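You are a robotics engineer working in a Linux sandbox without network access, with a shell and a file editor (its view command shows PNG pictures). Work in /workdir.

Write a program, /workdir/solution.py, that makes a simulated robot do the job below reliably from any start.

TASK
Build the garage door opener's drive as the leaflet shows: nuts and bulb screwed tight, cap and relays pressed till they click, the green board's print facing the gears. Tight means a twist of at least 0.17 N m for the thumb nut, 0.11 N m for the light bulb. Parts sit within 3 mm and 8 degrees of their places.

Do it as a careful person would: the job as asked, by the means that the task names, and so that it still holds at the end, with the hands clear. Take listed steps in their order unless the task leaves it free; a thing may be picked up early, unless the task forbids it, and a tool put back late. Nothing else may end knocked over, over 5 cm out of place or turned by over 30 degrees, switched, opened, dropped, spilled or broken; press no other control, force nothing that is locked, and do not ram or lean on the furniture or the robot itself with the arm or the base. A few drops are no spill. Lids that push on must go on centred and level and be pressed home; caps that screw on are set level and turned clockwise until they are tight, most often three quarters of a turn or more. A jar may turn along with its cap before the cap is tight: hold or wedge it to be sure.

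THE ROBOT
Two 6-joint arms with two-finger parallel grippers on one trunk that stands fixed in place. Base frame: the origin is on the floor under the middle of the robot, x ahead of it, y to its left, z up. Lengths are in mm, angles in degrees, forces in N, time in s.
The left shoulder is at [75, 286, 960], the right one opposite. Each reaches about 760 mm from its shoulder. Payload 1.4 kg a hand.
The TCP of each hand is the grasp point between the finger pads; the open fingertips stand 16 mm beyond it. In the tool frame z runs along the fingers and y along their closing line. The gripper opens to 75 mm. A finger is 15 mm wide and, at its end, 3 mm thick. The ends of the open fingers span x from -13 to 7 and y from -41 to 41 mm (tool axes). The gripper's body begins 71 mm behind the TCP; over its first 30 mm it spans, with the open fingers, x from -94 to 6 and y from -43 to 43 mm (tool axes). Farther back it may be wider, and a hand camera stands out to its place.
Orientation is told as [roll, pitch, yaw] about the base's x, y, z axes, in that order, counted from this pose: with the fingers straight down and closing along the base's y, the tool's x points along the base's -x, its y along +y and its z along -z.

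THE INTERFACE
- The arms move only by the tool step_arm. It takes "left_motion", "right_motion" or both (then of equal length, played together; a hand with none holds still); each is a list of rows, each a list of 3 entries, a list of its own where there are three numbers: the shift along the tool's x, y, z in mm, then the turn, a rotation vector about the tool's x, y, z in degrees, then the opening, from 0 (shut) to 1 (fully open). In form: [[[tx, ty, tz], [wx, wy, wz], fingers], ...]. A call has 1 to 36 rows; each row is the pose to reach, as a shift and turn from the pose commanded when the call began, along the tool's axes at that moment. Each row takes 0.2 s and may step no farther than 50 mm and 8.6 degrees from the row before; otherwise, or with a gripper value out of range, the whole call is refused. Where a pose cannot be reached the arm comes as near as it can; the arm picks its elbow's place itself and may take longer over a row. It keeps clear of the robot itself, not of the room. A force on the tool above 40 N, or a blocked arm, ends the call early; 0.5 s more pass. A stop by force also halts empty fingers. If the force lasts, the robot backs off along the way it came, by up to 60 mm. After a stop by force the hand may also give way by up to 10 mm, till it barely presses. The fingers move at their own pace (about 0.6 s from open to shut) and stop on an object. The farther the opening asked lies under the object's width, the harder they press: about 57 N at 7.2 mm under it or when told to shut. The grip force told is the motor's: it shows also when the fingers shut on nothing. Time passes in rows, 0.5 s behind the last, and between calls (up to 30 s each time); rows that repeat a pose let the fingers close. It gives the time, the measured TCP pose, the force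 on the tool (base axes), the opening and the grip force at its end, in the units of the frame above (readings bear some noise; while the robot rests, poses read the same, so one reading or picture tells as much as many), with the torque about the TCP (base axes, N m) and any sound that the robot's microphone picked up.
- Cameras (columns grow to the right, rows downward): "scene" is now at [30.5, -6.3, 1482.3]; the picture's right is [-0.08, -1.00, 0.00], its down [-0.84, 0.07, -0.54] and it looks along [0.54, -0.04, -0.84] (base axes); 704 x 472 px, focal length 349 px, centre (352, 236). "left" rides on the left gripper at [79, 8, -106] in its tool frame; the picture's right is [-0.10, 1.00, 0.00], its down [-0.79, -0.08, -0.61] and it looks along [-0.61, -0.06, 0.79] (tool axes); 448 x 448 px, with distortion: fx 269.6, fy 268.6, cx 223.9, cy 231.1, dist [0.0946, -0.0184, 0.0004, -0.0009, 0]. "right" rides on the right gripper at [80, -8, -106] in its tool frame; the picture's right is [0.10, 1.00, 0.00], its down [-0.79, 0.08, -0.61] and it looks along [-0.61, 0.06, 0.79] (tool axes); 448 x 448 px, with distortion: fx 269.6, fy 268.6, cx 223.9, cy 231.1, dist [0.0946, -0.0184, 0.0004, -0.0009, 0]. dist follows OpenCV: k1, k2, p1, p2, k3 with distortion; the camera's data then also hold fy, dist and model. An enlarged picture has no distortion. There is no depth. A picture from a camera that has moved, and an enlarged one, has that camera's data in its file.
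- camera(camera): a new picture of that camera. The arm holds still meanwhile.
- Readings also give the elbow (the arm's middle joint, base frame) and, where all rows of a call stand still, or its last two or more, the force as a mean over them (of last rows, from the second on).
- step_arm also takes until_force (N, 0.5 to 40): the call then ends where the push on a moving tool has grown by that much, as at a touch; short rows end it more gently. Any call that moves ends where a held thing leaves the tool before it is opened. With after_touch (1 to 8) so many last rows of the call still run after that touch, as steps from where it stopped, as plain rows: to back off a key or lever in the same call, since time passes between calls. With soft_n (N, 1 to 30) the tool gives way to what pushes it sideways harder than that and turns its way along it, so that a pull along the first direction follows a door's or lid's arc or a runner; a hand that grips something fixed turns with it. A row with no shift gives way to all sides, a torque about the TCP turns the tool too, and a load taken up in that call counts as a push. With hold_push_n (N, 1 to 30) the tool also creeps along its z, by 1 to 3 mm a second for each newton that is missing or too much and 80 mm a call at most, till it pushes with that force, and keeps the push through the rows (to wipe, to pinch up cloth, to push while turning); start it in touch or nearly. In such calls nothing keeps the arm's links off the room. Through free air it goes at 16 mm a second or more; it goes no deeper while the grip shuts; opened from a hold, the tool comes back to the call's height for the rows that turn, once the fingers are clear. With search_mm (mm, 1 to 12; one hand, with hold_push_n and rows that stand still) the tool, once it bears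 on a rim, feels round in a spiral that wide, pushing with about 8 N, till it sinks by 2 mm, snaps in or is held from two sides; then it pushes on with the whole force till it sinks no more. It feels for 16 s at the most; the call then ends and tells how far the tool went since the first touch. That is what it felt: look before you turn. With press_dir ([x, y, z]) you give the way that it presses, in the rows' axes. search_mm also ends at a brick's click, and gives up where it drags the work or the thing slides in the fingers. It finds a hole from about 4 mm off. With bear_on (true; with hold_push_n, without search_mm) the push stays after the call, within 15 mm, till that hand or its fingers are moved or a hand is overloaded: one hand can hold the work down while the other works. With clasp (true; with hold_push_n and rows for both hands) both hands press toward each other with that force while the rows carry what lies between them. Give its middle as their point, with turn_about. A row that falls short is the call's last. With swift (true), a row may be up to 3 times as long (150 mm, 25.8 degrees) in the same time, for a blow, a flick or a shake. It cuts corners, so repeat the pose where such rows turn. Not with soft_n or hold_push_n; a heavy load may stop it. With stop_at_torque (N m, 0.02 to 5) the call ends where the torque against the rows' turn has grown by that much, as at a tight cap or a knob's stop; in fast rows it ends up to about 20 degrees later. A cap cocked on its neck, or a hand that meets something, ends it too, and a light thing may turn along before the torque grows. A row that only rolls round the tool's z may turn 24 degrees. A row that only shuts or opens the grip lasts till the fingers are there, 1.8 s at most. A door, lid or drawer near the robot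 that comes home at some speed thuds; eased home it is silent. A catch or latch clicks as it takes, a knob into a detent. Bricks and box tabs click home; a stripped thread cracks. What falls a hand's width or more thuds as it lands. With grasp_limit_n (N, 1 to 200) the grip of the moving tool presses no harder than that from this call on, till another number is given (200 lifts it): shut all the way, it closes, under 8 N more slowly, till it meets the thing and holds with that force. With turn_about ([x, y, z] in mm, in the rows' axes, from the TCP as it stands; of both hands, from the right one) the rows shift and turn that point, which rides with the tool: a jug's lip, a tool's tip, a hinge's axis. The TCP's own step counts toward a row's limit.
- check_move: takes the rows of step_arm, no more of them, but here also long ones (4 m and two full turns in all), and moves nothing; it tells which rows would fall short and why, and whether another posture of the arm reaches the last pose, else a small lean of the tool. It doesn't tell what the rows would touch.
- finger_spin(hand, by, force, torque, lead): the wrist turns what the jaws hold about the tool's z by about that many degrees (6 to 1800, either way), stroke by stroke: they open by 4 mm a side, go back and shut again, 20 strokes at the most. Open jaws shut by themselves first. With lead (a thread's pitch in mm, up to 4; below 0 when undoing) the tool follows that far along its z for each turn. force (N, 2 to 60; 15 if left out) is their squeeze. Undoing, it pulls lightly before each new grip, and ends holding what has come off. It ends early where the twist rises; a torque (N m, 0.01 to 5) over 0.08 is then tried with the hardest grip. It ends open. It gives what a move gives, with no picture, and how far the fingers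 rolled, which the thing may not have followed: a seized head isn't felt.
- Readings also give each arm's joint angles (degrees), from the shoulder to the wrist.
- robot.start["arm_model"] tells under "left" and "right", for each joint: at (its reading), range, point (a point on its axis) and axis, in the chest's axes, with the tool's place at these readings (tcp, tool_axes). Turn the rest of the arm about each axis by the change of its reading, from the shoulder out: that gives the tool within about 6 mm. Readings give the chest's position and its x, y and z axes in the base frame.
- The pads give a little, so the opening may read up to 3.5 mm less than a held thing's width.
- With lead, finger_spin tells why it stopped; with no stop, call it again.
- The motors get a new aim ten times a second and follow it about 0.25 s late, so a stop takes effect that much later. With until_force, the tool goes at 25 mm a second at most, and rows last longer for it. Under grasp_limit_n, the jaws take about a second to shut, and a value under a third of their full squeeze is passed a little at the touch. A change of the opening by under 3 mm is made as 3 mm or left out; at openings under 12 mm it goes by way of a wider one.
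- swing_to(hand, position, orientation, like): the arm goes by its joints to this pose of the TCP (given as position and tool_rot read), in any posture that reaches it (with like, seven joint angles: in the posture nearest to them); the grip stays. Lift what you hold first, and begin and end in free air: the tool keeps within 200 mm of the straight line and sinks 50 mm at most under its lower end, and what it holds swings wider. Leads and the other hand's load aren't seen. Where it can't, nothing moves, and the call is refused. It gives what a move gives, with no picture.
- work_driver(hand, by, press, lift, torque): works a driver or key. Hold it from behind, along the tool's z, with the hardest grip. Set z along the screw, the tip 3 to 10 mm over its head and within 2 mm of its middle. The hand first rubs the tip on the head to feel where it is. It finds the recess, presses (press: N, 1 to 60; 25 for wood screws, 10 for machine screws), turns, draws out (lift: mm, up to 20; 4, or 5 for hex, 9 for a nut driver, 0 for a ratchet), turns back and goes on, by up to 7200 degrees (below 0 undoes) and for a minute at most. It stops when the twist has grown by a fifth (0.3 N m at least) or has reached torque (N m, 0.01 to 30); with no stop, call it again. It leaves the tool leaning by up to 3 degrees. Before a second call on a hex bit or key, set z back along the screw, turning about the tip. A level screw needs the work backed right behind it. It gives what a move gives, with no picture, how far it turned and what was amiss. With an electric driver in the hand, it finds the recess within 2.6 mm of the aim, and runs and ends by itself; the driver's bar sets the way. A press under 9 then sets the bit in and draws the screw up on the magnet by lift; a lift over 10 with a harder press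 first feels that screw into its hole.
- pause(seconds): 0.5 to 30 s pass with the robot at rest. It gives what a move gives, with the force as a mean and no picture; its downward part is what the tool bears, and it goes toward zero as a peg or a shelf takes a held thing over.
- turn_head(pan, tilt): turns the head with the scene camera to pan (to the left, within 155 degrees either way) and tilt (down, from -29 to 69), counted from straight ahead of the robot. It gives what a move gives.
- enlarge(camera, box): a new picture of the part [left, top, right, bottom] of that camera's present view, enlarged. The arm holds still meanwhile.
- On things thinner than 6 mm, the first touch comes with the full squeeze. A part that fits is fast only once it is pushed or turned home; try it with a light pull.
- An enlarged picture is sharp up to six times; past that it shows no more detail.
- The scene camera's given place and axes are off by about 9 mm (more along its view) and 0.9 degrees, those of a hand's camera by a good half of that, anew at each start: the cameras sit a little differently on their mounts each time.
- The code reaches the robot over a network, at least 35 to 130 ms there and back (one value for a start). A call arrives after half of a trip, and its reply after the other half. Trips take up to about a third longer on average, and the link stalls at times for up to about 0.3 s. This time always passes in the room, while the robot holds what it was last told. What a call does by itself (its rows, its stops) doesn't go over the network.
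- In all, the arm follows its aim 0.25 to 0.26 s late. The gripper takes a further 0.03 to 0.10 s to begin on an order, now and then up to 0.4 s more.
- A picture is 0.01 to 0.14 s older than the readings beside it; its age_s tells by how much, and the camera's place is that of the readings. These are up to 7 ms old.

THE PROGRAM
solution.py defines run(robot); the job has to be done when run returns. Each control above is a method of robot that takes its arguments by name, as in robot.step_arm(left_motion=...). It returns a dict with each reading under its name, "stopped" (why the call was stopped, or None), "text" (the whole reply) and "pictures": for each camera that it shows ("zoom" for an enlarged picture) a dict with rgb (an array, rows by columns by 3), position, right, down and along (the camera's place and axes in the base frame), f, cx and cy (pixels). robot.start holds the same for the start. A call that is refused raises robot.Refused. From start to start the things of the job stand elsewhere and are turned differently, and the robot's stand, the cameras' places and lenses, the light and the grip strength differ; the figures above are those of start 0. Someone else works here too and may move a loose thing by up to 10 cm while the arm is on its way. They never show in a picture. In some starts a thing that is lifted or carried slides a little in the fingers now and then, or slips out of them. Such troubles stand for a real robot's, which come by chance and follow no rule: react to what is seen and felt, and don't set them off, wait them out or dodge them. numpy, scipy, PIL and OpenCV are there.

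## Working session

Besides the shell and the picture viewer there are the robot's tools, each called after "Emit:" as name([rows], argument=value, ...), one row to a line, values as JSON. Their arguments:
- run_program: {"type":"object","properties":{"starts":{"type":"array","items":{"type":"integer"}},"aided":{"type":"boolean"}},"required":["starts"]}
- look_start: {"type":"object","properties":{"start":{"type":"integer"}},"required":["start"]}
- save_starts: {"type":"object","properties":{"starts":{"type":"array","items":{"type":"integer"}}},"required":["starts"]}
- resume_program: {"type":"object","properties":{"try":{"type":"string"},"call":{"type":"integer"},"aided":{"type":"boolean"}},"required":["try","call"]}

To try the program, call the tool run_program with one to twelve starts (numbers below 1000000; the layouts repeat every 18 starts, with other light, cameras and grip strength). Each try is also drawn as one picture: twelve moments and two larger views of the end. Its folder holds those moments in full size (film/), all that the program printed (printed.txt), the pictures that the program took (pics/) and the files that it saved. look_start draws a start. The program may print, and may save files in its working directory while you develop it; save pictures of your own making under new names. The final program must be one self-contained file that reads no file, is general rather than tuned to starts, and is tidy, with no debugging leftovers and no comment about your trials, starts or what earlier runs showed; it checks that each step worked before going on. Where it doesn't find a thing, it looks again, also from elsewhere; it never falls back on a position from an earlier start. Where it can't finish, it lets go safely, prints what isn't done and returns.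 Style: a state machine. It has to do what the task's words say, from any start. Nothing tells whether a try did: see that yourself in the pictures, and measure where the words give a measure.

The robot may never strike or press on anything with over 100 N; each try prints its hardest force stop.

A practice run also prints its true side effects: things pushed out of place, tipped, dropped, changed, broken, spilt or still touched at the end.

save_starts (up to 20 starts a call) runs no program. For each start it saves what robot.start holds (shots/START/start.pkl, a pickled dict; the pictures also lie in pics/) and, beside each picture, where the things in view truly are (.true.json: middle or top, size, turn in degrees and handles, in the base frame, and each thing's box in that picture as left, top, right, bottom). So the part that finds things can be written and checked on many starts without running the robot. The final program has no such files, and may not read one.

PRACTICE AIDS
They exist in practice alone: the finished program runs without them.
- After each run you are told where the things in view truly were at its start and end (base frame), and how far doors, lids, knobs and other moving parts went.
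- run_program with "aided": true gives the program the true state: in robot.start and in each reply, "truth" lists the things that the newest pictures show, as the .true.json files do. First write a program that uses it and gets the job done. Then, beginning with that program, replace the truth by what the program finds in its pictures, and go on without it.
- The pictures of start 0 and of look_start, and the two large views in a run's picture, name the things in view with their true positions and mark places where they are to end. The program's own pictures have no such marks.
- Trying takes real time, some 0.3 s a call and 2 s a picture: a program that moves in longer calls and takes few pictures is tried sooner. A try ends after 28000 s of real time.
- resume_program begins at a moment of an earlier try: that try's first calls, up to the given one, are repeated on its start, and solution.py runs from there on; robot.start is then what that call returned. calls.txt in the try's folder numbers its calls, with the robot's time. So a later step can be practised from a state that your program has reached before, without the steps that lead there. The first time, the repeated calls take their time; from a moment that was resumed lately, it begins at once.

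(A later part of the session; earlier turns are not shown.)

```bash
cd /workdir; cat src/j_job.py
```

```text
# ---------------------------------------------------------------------------------------------
# The job, as a state machine
# ---------------------------------------------------------------------------------------------
State = enum.Enum('State', 'SURVEY CALIBRATE NEXT LOCATE SEARCH STUDY APPROACH GRASP INSPECT HANDOVER SET_DOWN CARRY '
                           'INSERT PRESS RELEASE VERIFY PUSH SCREW RECOVER FINISH DONE')
SEEN = 0.42           # the least score of a sighting that is believed
IDLE_TWIST = 0.09     # N m that the joints' friction adds to a twist


class Job:
    TROUBLES_PER_STEP, HANDOVERS_PER_PICK = 10, 5

    def __init__(self, robot):
        self.world = World(robot)
        self.hands = [Hand(robot, 'left'), Hand(robot, 'right')]
        self.todo = list(STEPS)
        self.step = self.plan = self.hand = self.part = self.pick = self.offer = None
        self.spin, self.short, self.width, self.conviction, self.turned = np.eye(4), 0.0, 0.0, 0.0, 0.0
        self.troubles = self.handovers = self.insertions = 0
        self.fastened = False

    def run(self, state=State.SURVEY):
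        while state is not State.DONE and self.troubles <= self.TROUBLES_PER_STEP + 3:
            try:
                debug_state(self, state)
                state = getattr(self, state.name.lower())()
            except (Trouble, self.world.robot.Refused) as trouble:
                state = self.setback(trouble, State.RECOVER)
        print('not done: ' + ', '.join(step.name for step in self.todo) if self.todo else 'the drive is built')

    def setback(self, trouble, state):
        """Tells of a trouble, and goes on with that state unless there have been too many."""
        print(f'{self.step.name if self.step else "setting up"}: {trouble}')
        self.troubles += 1
        return state if self.step and self.troubles <= self.TROUBLES_PER_STEP else State.FINISH

    @property
    def kind(self):
        return self.step.kind

    def travel(self, hand, T):
        other = self.hands[self.hands[0] is hand]
        hand.follow(route(self.world, hand, T, other))

    def park(self, *hands):
        for hand in hands:
            if norm(hand.tool[:3, 3] - hand.home[:3, 3]) > 30:
                self.travel(hand, hand.home)

    def missing(self):
        """How many parts of each kind are neither built in nor known to lie somewhere."""
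        return collections.Counter(step.kind for step in self.todo) - collections.Counter(t.kind for t in self.world.loose)

    def bearings(self, hand, doubt=4.0):
        """Sets the hand that brings a part right by the chassis: by its own camera, and by the head's if need be."""
        if hand.take_bearings(self.world, doubt) and not self.step.hidden:
            return
        world, kind = self.world, self.kind
        view, X = world.look_at_chassis(world.chassis.X), hand.tool @ hand.held.X
        others = [(hand_solids(hand.gap), hand.tool)]
        chassis = world.refit_chassis(world.chassis.X, view, others=others + [(kind.shape, X)])
        if chassis is None or world.moved(chassis) > 5:
            world.follow_chassis()
            raise Trouble('the chassis is not where it was')
        view.T = world.chassis.X @ inv(chassis) @ view.T
        others += world.in_the_way(view, apply(X, kind.middle))
        ray = np.r_[unit(X[:3, 3] - view.T[:3, 3]), 0, 0, 0]
        stiffness, across = spread(2.5, 1) + 100 * np.outer(ray, ray), np.eye(6) - np.outer(ray, ray)
        match = search(kind.shape, [X], view, stiffness, 7 * view.scale(X[:3, 3]), others, reaches=(7, 5, 3, 3))[0]
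        debug_watch(hand, kind, view, match, X, others)
        if match.score > SEEN + 0.08 and match.count > 40:
            match.information = across @ match.information @ across
            hand.set_right(match.X @ inv(X), match)

    def way_round(self, view, X, before):
        """A sighted pose, turned over if the pictures so far speak for that."""
        kind = self.kind
        agreement = round(kind.face @ X[:3, :3].T @ before[:3, :3] @ kind.face)
        conviction = self.conviction * agreement + kind.telling(view, X)
        self.conviction = min(abs(conviction), 2.0)
        return X @ kind.flip if conviction < 0 else X

    def sight(self, hand, thing, shift=3.0, turn=4.0, rivals=()):
        """Fits a part that is not in the hand, in a new picture."""
        view = hand.look_at(thing.kind, thing.X, 6 + 3 * shift)
        others = self.world.in_the_way(view, thing.middle, thing)
        return view, hand.sight(thing.kind, view, thing.X, others, shift, turn, rivals)

    def view_closely(self, thing, earlier):
        """Takes the hand that is best placed for it to where it sees a part well."""
        options = [(*viewpoint(self.world, hand, thing, earlier), hand) for hand in self.hands]
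        cost, T, hand = min(options, key=lambda option: option[0] + norm(thing.middle - option[2].linkage.base) / 60)
        if cost >= NEVER:
            raise Trouble('no hand gets near the part')
        self.park(self.plan.other(hand))
        hand.set_gap(FULLY_OPEN)
        self.travel(hand, T)
        return hand

    # Getting to know the bench and the hands

    def survey(self):
        world = self.world
        for hand in self.hands:
            hand.swing(hand.home)
        for pan, tilt in World.HEAD_POSES:
            world.turn_head(pan, tilt)
            if world.find_fixtures():
                world.review(afresh=True)
                world.find_parts(self.missing(), world.views, world.look_at)
                return State.CALIBRATE
        raise Trouble('the chassis and its trays are not to be seen')

    def calibrate(self):
        over = self.world.chassis.X[:3, 3] + 190 * EZ
        for hand in self.hands:
            hand.set_gap(FULLY_OPEN)
            bearing, doubt, fingers = heading(over - hand.linkage.base), 20.0, hand.find_fingers()
            for turn, lean, back in ((0, 20, 130), (35, 25, 90), (-35, 25, 90), (0, 45, 20)):
                self.travel(hand, pose(aim(bearing + turn, lean), over - back * level(bearing + turn / 2)))
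                fingers = fingers or hand.find_fingers()
                if fingers and hand.take_bearings(self.world, doubt):
                    doubt = 8.0
            self.park(hand)
            if not hand.calibration.sightings:
                raise Trouble(f'the {hand.side} camera finds neither its fingers nor the chassis')
        return State.NEXT

    def next(self):
        if not self.todo:
            return State.FINISH
        self.step, self.part, self.spin = self.todo[0], None, np.eye(4)
        self.troubles, self.turned, self.fastened = 0, 0.0, False
        self.plan = Plan(self.world, self.hands, self.step)
        return State.LOCATE

    # Finding and taking a part

    def locate(self):
        world = self.world
        self.park(*self.hands)
        world.review(afresh=not self.missing())
        world.follow_chassis()
        world.find_parts(self.missing(), world.views, world.look_at)
        if not self.candidates():
            known, world.loose = world.loose, []
            world.find_parts(collections.Counter([self.kind]), world.views, world.look_at)
            found = [thing.middle for thing in world.loose]
            world.loose += [thing for thing in known if all(norm(thing.middle - at) > 20 for at in found)]
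        parts = self.candidates()
        if len(parts) > 1:
            parts.sort(key=lambda thing: (not self.near_seat(thing.X, 15), self.plan.pick(thing, self.hands).cost))
        self.part = parts[0] if parts else None
        return State.STUDY if parts else State.SEARCH

    def search(self):
        """Looks for the part from elsewhere, with the hands' cameras."""
        world = self.world
        for hand, T in lookouts(world, self.hands):
            self.park(self.plan.other(hand))
            hand.set_gap(FULLY_OPEN)
            self.travel(hand, T)
            view = hand.look_around()
            view.wood = world.bare_wood(view)
            world.find_parts(collections.Counter([self.kind]), [view], functools.partial(hand.look_around, wood=view.wood))
            debug_search(world, view, self.kind)
            if self.candidates():
                self.part = self.candidates()[0]
                return State.STUDY
        raise Trouble('the part is not to be seen')

    def candidates(self):
        return [thing for thing in self.world.loose if thing.kind is self.kind]

    def rivals(self):
        """The other poses in which the part might lie."""
        kind, middle = self.kind, self.part.middle
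        return [([kind.at(R, middle) for R in kind.rests], 0.7, 0.02), ([kind.at(R, middle) for R in kind.leans], 8, -0.04)]

    def adopt(self, hand, seen):
        """Takes a hand's sighting as the part's pose, and sets the hand right by where the part must rest."""
        kind, world, before = self.kind, self.world, hand.tool
        middle = apply(seen, kind.middle)
        if world.chassis.distance(middle[None] * (1, 1, 0) + world.table * EZ, 1)[0] < 0.5:
            hand.take_bearings(world, 8.0)
            self.part.X = hand.tool @ inv(before) @ seen
            return
        for point, eye in ((self.part.middle, world.camera.T[:3, 3]), (middle, middle + 500 * EZ)):
            expected = apply(world.rested(kind, kind.at(seen[:3, :3], point), eye), kind.middle)
            if norm(expected - middle) < 8:
                hand.calibration.learn(hand.q, shifted(before, expected - middle), recentred(spread(1.5, 2), before[:3, 3] - middle))
                break
        self.part.X = hand.tool @ inv(before) @ seen

    def study(self):
        part, kind, views, self.conviction = self.part, self.kind, [], 0.0
        while len(views) < 3:
            hand = self.view_closely(part, views)
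            view, match = self.sight(hand, part, 6, 6, self.rivals())
            views.append(view)
            if match.score > SEEN:
                self.adopt(hand, max(kind.ways(self.way_round(view, match.X, part.X)), key=lambda way: way[2, 2]))
                if self.conviction > 0.6 or len(views) == 3:
                    self.hand = hand
                    return State.VERIFY if self.near_seat(part.X, 4) else State.APPROACH
            elif len(views) > 1:
                break
        self.world.mistakes.append((kind, part.middle))
        self.world.loose.remove(part)
        raise Trouble('the part is not where it seemed to be')

    def approach(self):
        part = self.part
        self.pick = self.plan.pick(part, self.hands)
        if self.pick.cost >= NEVER:
            raise Trouble('no hand can take the part')
        hand = self.hand = self.pick.hand
        self.park(self.plan.other(hand))
        hand.set_gap(max(self.pick.gap, 55))
        self.travel(hand, shifted(part.X @ self.pick.G, HOVER * EZ))
        match = self.sight(hand, part, 5, 4)[1]
        if match.score < SEEN:
            raise Trouble('the part is no longer where it was')
        self.adopt(hand, match.X)
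        again = self.plan.pick(part, [hand], near=hand.tool)
        self.pick = again if again.cost < NEVER else self.pick
        debug('pick', hand.side, self.pick.cost, 'lean', self.plan.grips.lean[self.pick.family], 'width', self.pick.width, self.pick.gap,
              'seat', self.plan.seating[hand][self.pick.family], 'tilt', angle(part.X[:3, 2], EZ), part.middle)
        if norm(difference(part.X @ self.pick.G, hand.tool)[3:]) > 15:
            self.travel(hand, shifted(part.X @ self.pick.G, HOVER * EZ))
        hand.retreat = shifted(part.X @ self.pick.G, HOVER * EZ)
        hand.set_gap(self.pick.gap if self.pick.gap > 40 else 40)
        hand.glide(shifted(part.X @ self.pick.G, 32 * EZ))
        match = self.sight(hand, part)[1]
        if match.score < SEEN:
            raise Trouble('the part is no longer where it was')
        part.X = match.X
        return State.GRASP

    def close_on(self, hand, X, G, width):
        """Takes hold of the part at X."""
        hand.follow(hand.line(X @ G), 10, within=2.5)
        hand.settle(X @ G, 1.3)
        debug('reached', apply(inv(X @ G), hand.tool[:3, 3]))
        hand.grip(self.kind.squeeze, width)
        debug('closed', hand.gap, width, apply(inv(X @ G), hand.tool[:3, 3]))
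        hand.held, self.width = Thing(self.kind.shape, inv(hand.tool) @ X, self.kind), hand.gap + 1
        hand.held.X[1, 3] = inv(G)[1, 3]

    def grasp(self):
        hand = self.hand
        self.plan.count_try(hand, self.pick.family)
        hand.set_gap(self.pick.gap)
        self.close_on(hand, self.part.X, self.pick.G, self.pick.width)
        self.world.loose.remove(self.part)
        self.handovers, self.insertions, self.turned, self.fastened = 0, 0, 0.0, False
        hand.back_off()
        return State.INSPECT

    def has_part(self, hand):
        return hand.held is not None and hand.gap > max(0.3, self.width - 9)

    def check_hold(self, hand, thorough=False):
        """Looks how the part sits in the fingers, if the view is free; tells by how far its ends have moved in them."""
        if not self.has_part(hand):
            raise Trouble('the part has left the fingers')
        kind, X = self.kind, hand.tool @ hand.held.X
        point, axis = apply(hand.tool, GRIP_POINT), hand.tool[:3, 1]
        view = hand.look_at(kind, X, 14)
        others = self.world.in_the_way(view, apply(X, kind.middle))
        free, shown = (len(seen_edges(kind.shape, X, view, hand.in_the_way() + more)[0]) for more in ([], others))
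        if shown < 0.7 * free:
            debug('hidden', shown, free)
            return 0.0
        swung = [([turned(X, axis * a, point)], 3, -0.01) for a in (-8, -4, 4, 8)]
        match = hand.sight(kind, view, X, others, 2.5, 3, swung if thorough else ())
        if match.score < 0.5:
            swung = [([turned(X, axis * a, point) for a in range(-60, 61, 10)], 8, -0.04)]
            match = max(match, hand.sight(kind, view, X, others, 6, 6, swung), key=lambda m: m.evidence)
        if match.score < SEEN - 0.05:
            raise Trouble('the part is not to be seen in the fingers')
        seen = self.way_round(view, match.X, X)
        hand.held.X = inv(hand.tool) @ seen
        ends = [0 * EZ, kind.height * EZ] if kind.round else kind.skin
        return norm(apply(seen, ends) - apply(X, ends)).max()

    def inspect(self):
        hand = self.hand
        self.check_hold(hand, thorough=True)
        ways = self.kind.ways(hand.held.X)
        costs, shorts = seating(self.world, hand, self.step, self.kind.spins @ inv(ways)[:, None], self.width)
        way, spin = best = np.unravel_index(np.argmin(costs), costs.shape)
        debug('seat cost', costs[best], shorts[best], 'held', hand.held.X[:3, 3], hand.held.X[:3, 2])
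        if costs[best] > 2 * HANDOVER_COST and self.handovers < self.HANDOVERS_PER_PICK:
            self.offer = self.plan.handover(hand, inv(hand.held.X), self.width)
            if self.offer.cost + HANDOVER_COST < min(costs[best], NEVER):
< truncated lines 297-305 >
...1
        self.park(taker)
        self.plan.count_try(taker, handover.family)
        self.travel(giver, handover.giving)
        if self.check_hold(giver) > 4:
            return State.INSPECT
        X = giver.tool @ giver.held.X
        taker.set_gap(max(handover.width + 14, 55))
        self.travel(taker, X @ handover.G @ pose(at=-HOVER * EZ))
        taker.retreat = taker.tool
        for back, shift in ((HOVER, 6.0), (28, 3.0)):
            if back < HOVER:
                taker.set_gap(max(handover.width + 14, 40))
                taker.glide(X @ handover.G @ pose(at=-back * EZ))
            fingers = [(finger_solids(giver.gap), X @ inv(giver.held.X))]
            match = taker.sight(self.kind, taker.look_at(self.kind, X, 6 + 3 * shift), X, fingers, shift, 1.5)
            if match.score < SEEN - 0.05:
                raise Trouble('the other hand does not see the part')
            X = match.X
        taker.set_gap(max(handover.width + 9, 16))
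        self.close_on(taker, X, handover.G, handover.width)
        self.plan.count_try(taker, handover.family, -1)
        giver.held, giver.retreat, taker.retreat, self.hand = None, giver.tool @ pose(at=-50 * EZ), None, taker
        giver.set_gap(max(giver.gap + 10, 16))
        giver.back_off()
        self.park(giver)
        return State.INSPECT

    def put_down(self, hand):
        T = resting_place(self.world, hand)
        self.travel(hand, shifted(T, HOVER * EZ))
        hand.retreat = hand.tool
        hand.follow(hand.line(shifted(T, -3 * EZ)), 8, within=4)
        self.world.loose.append(Thing(self.kind.shape, T @ hand.held.X, self.kind))
        self.let_go(hand)

    def set_down(self):
        self.put_down(self.hand)
        raise Trouble('the part has been put down to be taken anew')

    def let_go(self, hand):
        """Takes off any push, opens the fingers and lifts them clear."""
        hand.relax()
        hand.set_gap(max(self.width + 7, 15))
        hand.held = None
        hand.back_off()

    # Seating it

    def over_seat(self, height, aside=(0, 0, 0), turn=(0, 0, 0)):
        """The tool's pose that has the held part so high over its seat, and so far off it in the chassis' axes."""
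        X = self.world.seat(self.step) @ pose(rot(turn), height * EZ + aside) @ self.spin
        return X @ inv(self.hand.held.X)

    def off_seat(self):
        """Where the held part's foot is, counted from its seat in the chassis' axes."""
        return (inv(self.world.seat(self.step)) @ self.hand.tool @ self.hand.held.X)[:3, 3]

    def misplaced(self, X):
        """How far the part at X is from its seat sideways and upward, and by what angle it is turned from it."""
        kind, seat = self.kind, self.world.seat(self.step)
        off = apply(X, kind.middle) - apply(seat, kind.middle)
        ways = kind.ways(X)
        if kind.round:
            return norm(off[:2]), off[2], angle(ways[:, :3, 2], EZ).min()
        return norm(off[:2]), off[2], norm(difference(ways[:, None] @ kind.spins, seat)[..., 3:]).min()

    def near_seat(self, X, within):
        aside, up, turn = self.misplaced(X)
        return aside < within and -within < up < within + self.step.rest * bool(self.step.thread) and turn < 2.4 * within

    def carry(self):
        self.travel(self.hand, self.over_seat(self.step.clear + ABOVE_ENTRY))
        self.bearings(self.hand, 6.0)
        return State.INSPECT if self.check_hold(self.hand) > 4 else State.INSERT

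    def lower(self, aside):
        """Lowers the held part toward its seat, working it past what it catches on. Tells if it has arrived."""
        hand, step = self.hand, self.step
        goal, stalls, drift = self.short + step.rest, 0, np.zeros(3)
        twists = (6 if self.kind.round else 2) * np.array([0, 1, 0, -1, 0, 1, 0, -1, 0])
        while stalls < 4:
            before = self.off_seat()
            if stalls:
                poses = np.array([self.over_seat(0, aside + drift, twist * EZ) for twist in twists])
                hand.bear_down(poses, self.world.seat(step)[:3, 3], 2 + stalls)
                drift -= 0.8 * (self.off_seat() - aside) * (1, 1, 0)
            else:
                stage = 11 if before[2] > step.entry - 5 else 25
                hand.follow(hand.line(self.over_seat(max(before[2] - stage, self.short - 2), aside)), stage / 2.2, within=5)
            off = self.off_seat()
            debug('lowered', stalls, off, 'entry', step.entry)
            if norm(off[:2]) > (3.0 if self.kind is BOARD else 4.5) + off[2] / 30:
                return False
            if off[2] < min(goal + 2, step.entry - 3):
                return True
            stalls = 0 if before[2] - off[2] > (2.5 if stalls else 7.5) else stalls + 1
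        return off[2] < min(goal + 4, step.entry - 4)

    def line_up(self, height, aside, turn=(0, 0, 0)):
        """Comes down to just over the seat, and makes sure there of the hand's place. Tells if it is near enough."""
        hand = self.hand
        hand.glide(self.over_seat(height, aside, turn), 10)
        self.bearings(hand)
        for _ in range(3):
            if norm((self.off_seat() - aside)[:2]) > (1.5 if self.step.hidden else 0.9):
                hand.settle(self.over_seat(height, aside, turn), 0)
        debug('aligned', self.off_seat(), aside)
        return norm((self.off_seat() - aside)[:2]) < 2.5

    def cant_in(self, attempt):
        """Starts the board in its guides: one corner goes in first and feels for its guide's back, then the other."""
        hand, entry = self.hand, self.step.entry
        poses = np.array([self.over_seat(entry, side * EX, 8 * side * EY) for side in (-1, 1)])
        costs = pose_costs(self.world, hand, poses, hand_spheres(self.width, margin=5), (0, 12))
        side = (-1, 1)[np.argmin(costs + 4 * np.roll((0, 1), attempt))]
        hand.follow(hand.line(self.over_seat(entry + ABOVE_ENTRY, -2 * side * EX, 8 * side * EY)), 10)
        if not self.line_up(entry + 9, -2 * side * EX, 8 * side * EY):
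            return False
        for height, along, cant in ((entry - 2.5, -2, 8), (entry - 3, 4, 8), (entry - 7, 3, 0)):
            hand.follow(hand.line(self.over_seat(height, along * side * EX, cant * side * EY)), 4, within=4)
            debug('canted', side, self.off_seat(), rotvec(inv(self.world.seat(self.step)) @ hand.tool @ hand.held.X))
        return True

    def insert(self):
        hand, step = self.hand, self.step
        self.insertions += 1
        hand.retreat, hand.sounds = self.over_seat(step.clear + ABOVE_ENTRY), ''
        for attempt in range(7):
            aside = (1.0 + 0.25 * attempt) * level(137 * attempt + 60 * self.insertions)
            aside *= attempt + self.insertions > 1 and not step.hidden
            ready = self.cant_in(attempt) if self.kind is BOARD else self.line_up(step.entry + 5, aside)
            if ready and self.lower(aside):
                return State.PRESS if step.click else State.RELEASE
            hand.relax()
            hand.follow(hand.line(shifted(hand.tool, (step.entry + 17 - self.off_seat()[2]) * EZ)), 8, within=3)
            if self.check_hold(hand) > 4:
                hand.back_off()
                return State.INSPECT
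        raise Trouble('the part does not go in')

    def press(self):
        """Presses the held part home. A relay that does not click stays in its socket, to be pushed from above."""
        self.fastened = self.hand.hears_click(self.over_seat(0), self.world.seat(self.step)[:3, 3], self.step.click)
        if not self.fastened and self.kind is not RELAY:
            raise Trouble('the part does not click')
        return State.RELEASE

    def release(self):
        hand, world = self.hand, self.world
        self.part = Thing(self.kind.shape, world.seat(self.step) @ self.spin, self.kind)
        if self.step.thread:
            self.part.X[2, 3] += min(self.off_seat()[2], self.step.rest)
        world.loose.append(self.part)
        hand.retreat = shifted(hand.tool, min(40, hand.retreat[2, 3] - hand.tool[2, 3]) * EZ)
        self.let_go(hand)
        self.fastened &= 'pop' not in hand.sounds
        return State.VERIFY

    def on_axis(self, view, X):
        """A sighted pose, slid along the line of sight toward the seat's axis by what the distance is in doubt."""
        middle = apply(X, self.kind.middle)
        ray, aside = unit(middle - view.T[:3, 3]), (middle - self.world.seat(self.step)[:3, 3])[:2]
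        return shifted(X, ray * np.clip(-aside @ ray[:2] / (ray[:2] @ ray[:2] + 0.04), -4, 4))

    def verify(self):
        """Looks whether the part sits where it should, from other sides too if the first view leaves doubt."""
        hand, part, views, misplaced = self.hand, self.part, [], None
        hand.set_gap(max(hand.gap, 55))
        while len(views) < 3:
            hand = self.view_closely(part, views) if views else hand
            oriented = hand.take_bearings(self.world, 6.0 if views else 4.0)
            view, match = self.sight(hand, part, 4, 0.5 if self.kind is BULB else 3)
            views.append(view)
            if not oriented or match.score < SEEN or match.count < 60:
                continue
            X = self.way_round(view, self.on_axis(view, match.X), part.X)
            debug('verify', match.score, apply(inv(self.world.chassis.X), X[:3, 3]) - self.step.seat[:3, 3], np.array(self.misplaced(X)))
            if self.near_seat(X, 3.5 if self.turned else 2.6):
                part.X, self.hand = shifted(self.world.seat(self.step) @ self.spin, self.misplaced(X)[1] * EZ), hand
                return self.fasten()
            if match.score > SEEN + 0.15:
                misplaced = X
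        if self.turned > 400:
            return self.setback('the part is not to be seen on its thread', self.fasten())
        if misplaced is None:
            self.world.loose.remove(part)
            raise Trouble('the part is not to be seen in its place')
        part.X = misplaced
        return self.setback('the part does not sit in its place', State.APPROACH)

    def fasten(self):
        """What comes next for a part that sits in its place."""
        step = self.step
        if step.thread and (not self.fastened or self.misplaced(self.part.X)[1] > 1 + 0.7 * step.thread.lead):
            if self.fastened or self.turned > 720 * (1 + step.rest / step.thread.lead):
                self.fastened = False
                return self.setback('the part has not screwed home', State.SCREW)
            return State.SCREW
        if step.click and not self.fastened:
            return State.PUSH
        self.world.loose.remove(self.part)
        self.part.X = self.world.seat(step) @ self.spin
        self.world.placed[step] = self.part
        self.todo.remove(step)
        return State.NEXT

    def come_over(self, hand, T):
        """Brings an empty hand over a pose in the chassis."""
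        self.hand = hand
        self.park(self.plan.other(hand))
        self.travel(hand, shifted(T, ABOVE_ENTRY * EZ))
        hand.retreat, hand.sounds = hand.tool, ''
        hand.take_bearings(self.world, 6.0)

    def push(self):
        """Presses the part home with the tips of the shut fingers."""
        hand, T = plan_push(self.world, self.hands, self.part)
        self.come_over(hand, T)
        hand.set_gap(0)
        hand.glide(shifted(T, 5 * EZ), 10)
        hand.follow(hand.line(T), 5, within=3)
        self.fastened = hand.hears_click(T, self.part.middle, self.step.click + 5)
        hand.back_off()
        return State.VERIFY if self.fastened else self.setback('the part does not click', State.APPROACH)

    def stroke(self, hand, poses, squeeze, push):
        """Grips the part, turns it through these poses and comes back open. Tells the greatest twist that it felt."""
        path, twists = hand.joints(poses), []
        if not np.isfinite(path).all():
            raise Trouble(f'the {hand.side} arm cannot reach that far')
        hand.grip(squeeze, self.width)
        aims = hand.trail(hand.paced(path, 42))
        for batch in np.array_split(aims + [hand.pushing(q, self.part.middle, push) for q in aims], 3):
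            hand.play(batch)
            twists.append(hand.twist)
        hand.relax()
        hand.set_gap(self.width + 10)
        hand.follow(path[::-1], 44)
        debug('stroke', squeeze, np.array(twists), hand.q - path[0])
        return max(twists) - IDLE_TWIST

    def screw(self):
        """Turns the part on by some strokes, or till two of them find it tight. The squeeze lets the fingers slip
        well before the thread is harmed."""
        thread, stroke = self.step.thread, plan_stroke(self.world, self.hands, self.step)
        hand, self.width, sweep = stroke.hand, stroke.width, np.ptp(stroke.angles)
        poses = self.world.seat(self.step) @ self.kind.spin(stroke.angles) @ stroke.G
        heights = np.maximum(self.misplaced(self.part.X)[1] - np.arange(10) * thread.lead * sweep / 360, 0)
        debug('screwing', hand.side, stroke.angles[[0, -1]], angle(stroke.G[:3, 2], -EZ), heights[0])
        hand.set_gap(self.width + 10)
        self.come_over(hand, shifted(poses[0], heights[0] * EZ))
        hand.glide(shifted(poses[0], heights[0] * EZ), 10)
        hand.take_bearings(self.world)
        hand.settle(shifted(poses[0], heights[0] * EZ))
        squeeze, tight = thread.squeeze, 0
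        for height in heights:
            twist = self.stroke(hand, shifted(poses, height * EZ), squeeze, min(2 + 1.5 * self.troubles, 6))
            self.part.X[2, 3] = self.world.seat(self.step)[2, 3] + height
            self.turned += sweep
            tight += twist > 1.3 * thread.tight
            if tight == 2:
                self.fastened = True
                break
            if 0.5 * thread.tight < twist <= 1.3 * thread.tight:
                squeeze = min(1.15 * squeeze, 1.5 * thread.squeeze)
        hand.back_off()
        return State.VERIFY

    # Trouble and the end

    def free_hands(self):
        for hand in self.hands:
            if not self.has_part(hand):
                hand.held = None
                if hand.retreat is not None and hand.opening == 0:
                    hand.relax()
                    hand.set_gap(max(hand.gap + 9, 16))
        for hand in sorted(self.hands, key=lambda hand: hand.held is not None):
            hand.back_off()
        return next((hand for hand in self.hands if hand.held), None)

    def recover(self):
        holder = self.free_hands()
        if holder is None:
            return State.VERIFY if self.part in self.world.loose and self.near_seat(self.part.X, 2.6) else State.LOCATE
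        self.hand = holder
        self.park(self.plan.other(holder))
        return State.INSPECT if self.troubles % 3 else State.SET_DOWN

    def finish(self):
        holder = self.free_hands()
        if holder:
            self.put_down(holder)
        if self.world.chassis:
            self.park(*self.hands)
        return State.DONE


def run(robot):
    Job(robot).run()
```

```bash
cd /workdir; sed -n 292,310p src/j_job.py; cat src/g_hand.py
```

```text
        way, spin = best = np.unravel_index(np.argmin(costs), costs.shape)
        debug('seat cost', costs[best], shorts[best], 'held', hand.held.X[:3, 3], hand.held.X[:3, 2])
        if costs[best] > 2 * HANDOVER_COST and self.handovers < self.HANDOVERS_PER_PICK:
            self.offer = self.plan.handover(hand, inv(hand.held.X), self.width)
            if self.offer.cost + HANDOVER_COST < min(costs[best], NEVER):
                return State.HANDOVER
        if costs[best] >= NEVER:
            return State.SET_DOWN
        hand.held.X, self.spin, self.short = ways[way], self.kind.spins[spin], shorts[best]
        return State.CARRY if self.insertions < 3 else State.SET_DOWN

    def handover(self):
        giver, taker, handover = self.hand, self.plan.other(self.hand), self.offer
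        self.handovers += 1
        self.park(taker)
        self.plan.count_try(taker, handover.family)
        self.travel(giver, handover.giving)
        if self.check_hold(giver) > 4:
            return State.INSPECT
# ---------------------------------------------------------------------------------------------
# A hand: it moves by joint aims that make up for friction, and pushes by aiming past its place
# ---------------------------------------------------------------------------------------------
class Hand:
    ROW_SHIFT, ROW_TURN, ROWS = 46.0, 8.0, 36

    def __init__(self, robot, side):
        self.robot, self.side = robot, side
        self.linkage = Linkage(robot.start, side)
        self.calibration = Calibration(self.linkage)
        self.opening, self.squeeze = 1.0, 200
        self.sag = np.zeros(6)
        self.sounds, self.held, self.retreat = '', None, None
        self.note(robot.start)
        self.aim = None
        self.lens = robot.start['pictures'][side]
        self.mount = inv(self.read_pose) @ View(self.lens).T
        outward = 1 if side == 'left' else -1
        self.home = pose(aim(40 * outward, 0), (190, 510 * outward, 960))

    def note(self, reply):
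        self.reply = reply
        self.read_pose = pose(from_rpy(reply[self.side + '_tool_rot']), reply[self.side + '_position'])
        q = self.linkage.angles(reply[self.side + '_joint angles'])
        miss = difference(self.read_pose, self.linkage.forward(q))
        self.q = q + np.clip(np.linalg.lstsq(self.linkage.jacobian(q), miss, rcond=1e-4)[0], -0.5, 0.5)
        self.gap = reply[self.side + '_finger_gap']
        self.sounds += ' '.join(line for line in reply['text'].splitlines() if 'sound' in line or 'heard' in line)

    @property
    def tool(self):
        return self.calibration.tool(self.q)

    def joints(self, T):
        return self.calibration.joints(T)

    # Moving

    def swing(self, T):
        """Goes by the robot's own means to a pose as the joints read it, which makes the aim known."""
        self.note(self.robot.swing_to(hand=self.side, position=T[:3, 3].tolist(),
                                      orientation=[float(a) for a in to_rpy(T[:3, :3])]))
        self.aim = self.linkage.inverse(T)

    def play(self, aims, **options):
        """Sends joint aims as rows, with more rows between them where a step would be too long."""
        if self.aim is None:
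            self.swing(self.read_pose)
        aims = np.r_[[self.aim], aims]
        poses = self.linkage.forward(aims)
        steps = difference(poses[1:], poses[:-1])
        parts = np.ceil(np.maximum(norm(steps[:, :3]) / self.ROW_SHIFT, norm(steps[:, 3:]) / self.ROW_TURN) + 1e-6)
        aims = np.concatenate([np.linspace(a, b, int(n) + 1)[1:] for a, b, n in zip(aims, aims[1:], parts)])
        for batch in np.array_split(aims, (len(aims) - 1) // self.ROWS + 1):
            relative = inv(self.linkage.forward(self.aim)) @ self.linkage.forward(batch)
            rows = [[T[:3, 3].tolist(), rotvec(T).tolist(), self.opening] for T in relative]
            self.note(self.robot.step_arm(**{self.side + '_motion': rows}, **options))
            self.aim = batch[-1]
            if self.reply['stopped']:
                self.aim = None
                raise Trouble(f'the {self.side} arm was stopped: {self.reply["stopped"]}')

    def trail(self, path):
        """The aims that drag the sticky joints along a path of joint angles."""
        lead = np.zeros(6) if self.aim is None else np.clip(self.aim - self.q - self.sag, -FRICTION, FRICTION)
        aims = []
        for q, step in zip(path, np.diff(np.r_[[self.q], path], axis=0)):
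            lead = np.clip(lead + 4 * step, -FRICTION, FRICTION)
            aims.append(q + lead + self.sag)
        return np.array(aims)

    def paced(self, path, pace):
        """One posture for each row along a path, starting and ending gently; pace is mm a row at most."""
        path = np.r_[[self.q], path]
        poses = self.linkage.forward(path)
        steps = difference(poses[1:], poses[:-1])
        lengths = [norm(steps[:, :3]), 5.5 * norm(steps[:, 3:]), 4 * abs(np.diff(path, axis=0)).max(1)]
        way = np.r_[0, np.cumsum(np.max(lengths, 0) + 1e-6)]
        speed = np.ones(int(way[-1] / pace) + 4)
        speed = np.minimum(speed, np.minimum(np.arange(len(speed)) + 1, np.arange(len(speed), 0, -1) * 0.7 - 0.4) / 3)
        done = np.cumsum(speed) / speed.sum() * way[-1]
        return np.stack([np.interp(done, way, column) for column in path.T], -1)

    def follow(self, path, pace=38, within=1.6):
        """Goes along a path of postures, and makes sure that it has arrived within so many degrees."""
        if not np.isfinite(path).all():
            raise Trouble(f'the {self.side} arm cannot reach that far')
        self.play(self.trail(self.paced(path, pace)))
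        debug_follow(self, path[-1])
        if abs(self.q - path[-1]).max() > within:
            self.swing(self.read_pose)
            if abs(self.q - path[-1]).max() > within + 2:
                raise Trouble(f'the {self.side} arm has fallen short')

    def line(self, T, start=None):
        """The postures along the straight way to a pose."""
        start = self.tool if start is None else start
        return self.joints(np.array([nudged(start, t * difference(T, start)) for t in np.linspace(0, 1, 9)[1:]]))

    def glide(self, T, pace=20):
        """Goes straight to a pose in free air, and learns from where it comes to rest."""
        path = self.line(T)
        self.follow(path, pace)
        self.sag = np.clip(self.sag + 0.3 * (path[-1] - self.q), -1, 1)

    def settle(self, T, within=0.9):
        """Corrects the joints that have stuck short of a pose."""
        goal = self.joints(T)
        if norm(difference(T, self.tool)[:3]) > within and np.isfinite(goal).all():
            miss = goal - self.q
            pulling = np.sign(miss) == np.sign(self.aim - self.q - self.sag)
            aims = np.where(pulling, self.aim + miss, goal + self.sag + np.sign(miss) * FRICTION)
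            self.play([np.where(abs(miss) > 0.1, aims, self.aim)])

    def relax(self):
        """Takes off any push."""
        if self.aim is None:
            self.swing(self.read_pose)
        elif abs(self.aim - self.q - self.sag).max() > 1:
            self.play(np.linspace(self.aim, self.q + self.sag, 4)[1:])

    def back_off(self):
        """Goes straight back to where it last was free, or as far that way as it reaches."""
        if self.retreat is not None:
            self.relax()
            path, self.retreat = self.line(self.retreat), None
            path = path[np.isfinite(path).all(1)]
            if len(path):
                self.follow(path, 14, within=3)

    def pushing(self, q, point, force):
        """How far the aim must lie past the posture q to push down with a force at a point."""
        J = self.linkage.jacobian(q)
        torque = cross(point - self.calibration.tool(q)[:3, 3], -force * EZ) / 1000
        return (-force * J[2] / 1000 / DEG + J[3:].T @ torque) / STIFFNESS

    def bear_down(self, poses, point, force):
        """Goes through these poses at the height where the tool is, while it pushes down at a point."""
        path = self.joints(shifted(poses, (self.tool[2, 3] - poses[0, 2, 3]) * EZ))
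        if not np.isfinite(path).all():
            path = np.tile(self.q, (len(poses), 1))
        lead = np.clip(4 * np.diff(np.r_[path[:1], path], axis=0), -FRICTION, FRICTION)
        aims = path + lead + self.sag + self.pushing(self.q, point, force)
        self.play([(self.aim + aims[0]) / 2, *aims])

    def hears_click(self, T, point, most):
        """Pushes down at a point from about this pose, ever harder, till something clicks or slips, or up to a force."""
        for force in range(7, most + 1, 5):
            if 'snap' in self.sounds or 'click' in self.sounds or norm((self.tool - T)[:2, 3]) > 5:
                break
            self.bear_down(np.array([T] * 4), point, force)
            debug('press', force, (self.tool - T)[:3, 3], self.sounds, self.reply[self.side + '_contact_force'])
        return 'snap' in self.sounds or 'click' in self.sounds

    # The fingers

    def set_gap(self, gap, **options):
        self.opening = float(np.clip(gap / FULLY_OPEN, 0, 1))
        self.note(self.robot.step_arm(**{self.side + '_motion': [[[0, 0, 0], [0, 0, 0], self.opening]]}, **options))

    def grip(self, squeeze, width):
        """Shuts the fingers, and checks by their gap that they hold something of this width."""
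        self.set_gap(0, **({} if squeeze == self.squeeze else dict(grasp_limit_n=squeeze)))
        self.squeeze = squeeze
        if self.gap > width + 1:
            self.note(self.robot.pause(seconds=1))
        if not max(width - 7, 0.3) < self.gap < width + 3:
            raise Trouble('the fingers did not close on the part')

    @property
    def twist(self):
        """The torque with which the hand turns something clockwise."""
        return self.reply[self.side + '_torque'][2]

    def spheres(self):
        return hand_spheres(self.gap)

    # The camera

    def look(self, point=None, radius=0.0):
        """A picture of all the camera sees, or of so much around a point."""
        size = np.array(self.lens['rgb'].shape[1::-1])
        box = [0, 0, *map(int, size)]
        if point is not None:
            local = apply(inv(self.tool @ self.mount), point + radius * np.r_[np.eye(3), -np.eye(3)])
            uv = local[:, :2] / np.maximum(local[:, 2:], 20)
            square = np.minimum(np.sum(uv ** 2, 1, keepdims=True), 1.5)
            k1, k2 = self.lens['dist'][:2] if 'dist' in self.lens else (0, 0)
            box = zoom_box(uv * (1 + k1 * square + k2 * square ** 2) * self.lens['f'] + (self.lens['cx'], self.lens['cy']), size)
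        view = View(self.robot.enlarge(camera=self.side, box=box)['pictures']['zoom'], steady=False)
        view.T = self.tool @ self.mount
        return view

    def look_around(self, point=None, radius=0.0, wood=None):
        """A picture in which to look for parts as in the scene camera's, with the fingers masked."""
        view = self.look(point, radius)
        view.steady, view.wood, view.free = True, wood, 1 - view.silhouette(*self.in_the_way()[0], 3)
        return view

    def in_the_way(self):
        return [(finger_solids(self.gap), self.tool)]

    def find_fingers(self):
        """Learns how the camera sits on the hand, from the open fingers' outline."""
        view = self.look()
        match = search(finger_outline(), [self.tool], view, spread(6, 0.5), 55, reaches=(20, 14, 10, 7, 5, 3))[0]
        debug(self.side, 'fingers', round(match.score, 2), difference(inv(match.X) @ view.T, self.mount))
        if match.score > 0.65:
            self.mount = inv(match.X) @ view.T
        return match.score > 0.65

    def look_at(self, kind, X, margin):
        return self.look(apply(X, kind.middle), np.hypot(kind.width, kind.height) / 2 + margin)

    def sight(self, kind, view, X, others, shift=3.0, turn=4.0, rivals=()):
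        """Fits a part that is about at X, or else in a rival pose. Rivals come in groups: their poses, how
        far they may be tilted, and a bonus to their score."""
        middle, others = apply(X, kind.middle), others + self.in_the_way()
        matches = []
        for poses, tilt, bonus in [([X], turn, 0), *rivals]:
            stiffness = recentred(spread(shift, (tilt, tilt, max(tilt, turn))), X[:3, 3] - middle)
            match = kind.sightings(poses, view, stiffness, 2.5 * shift * view.scale(middle), others)[0]
            matches.append((match.evidence + bonus * match.count ** 0.5, match))
        match = max(matches, key=lambda entry: entry[0])[1]
        debug_sight(self, kind, view, match, X)
        return match

    def take_bearings(self, world, doubt=4.0):
        """Learns from the chassis where the hand truly is. Tells whether enough of it was to be seen."""
        view, chassis = self.look(), world.chassis.X
        others = self.in_the_way() + [(thing.shape, thing.X) for thing in [*world.placed.values(), *world.loose]]
        others += [(self.held.shape, self.tool @ self.held.X)] if self.held else []
        for doubt in (doubt, max(15.0, 1.5 * doubt)):
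            match = search(CHASSIS, [chassis], view, spread(doubt, doubt / 4), 3 * doubt, others, turning=True)[0]
            match = fit(CHASSIS, match.X, [view], match.X, spread(doubt, doubt / 4), (5, 3, 3), others)
            debug_bearings(self, view, match, difference(chassis @ inv(match.X) @ self.tool, self.tool))
            if match.count < 90:
                break
            if match.score > 0.45:
                self.set_right(chassis @ inv(match.X), match)
                return True
        return False

    def set_right(self, move, match):
        """Takes in that the tool is truly where this move takes it, as far as that match can tell."""
        self.calibration.learn(self.q, move @ self.tool, recentred(match.information, self.tool[:3, 3] - match.X[:3, 3]))
```

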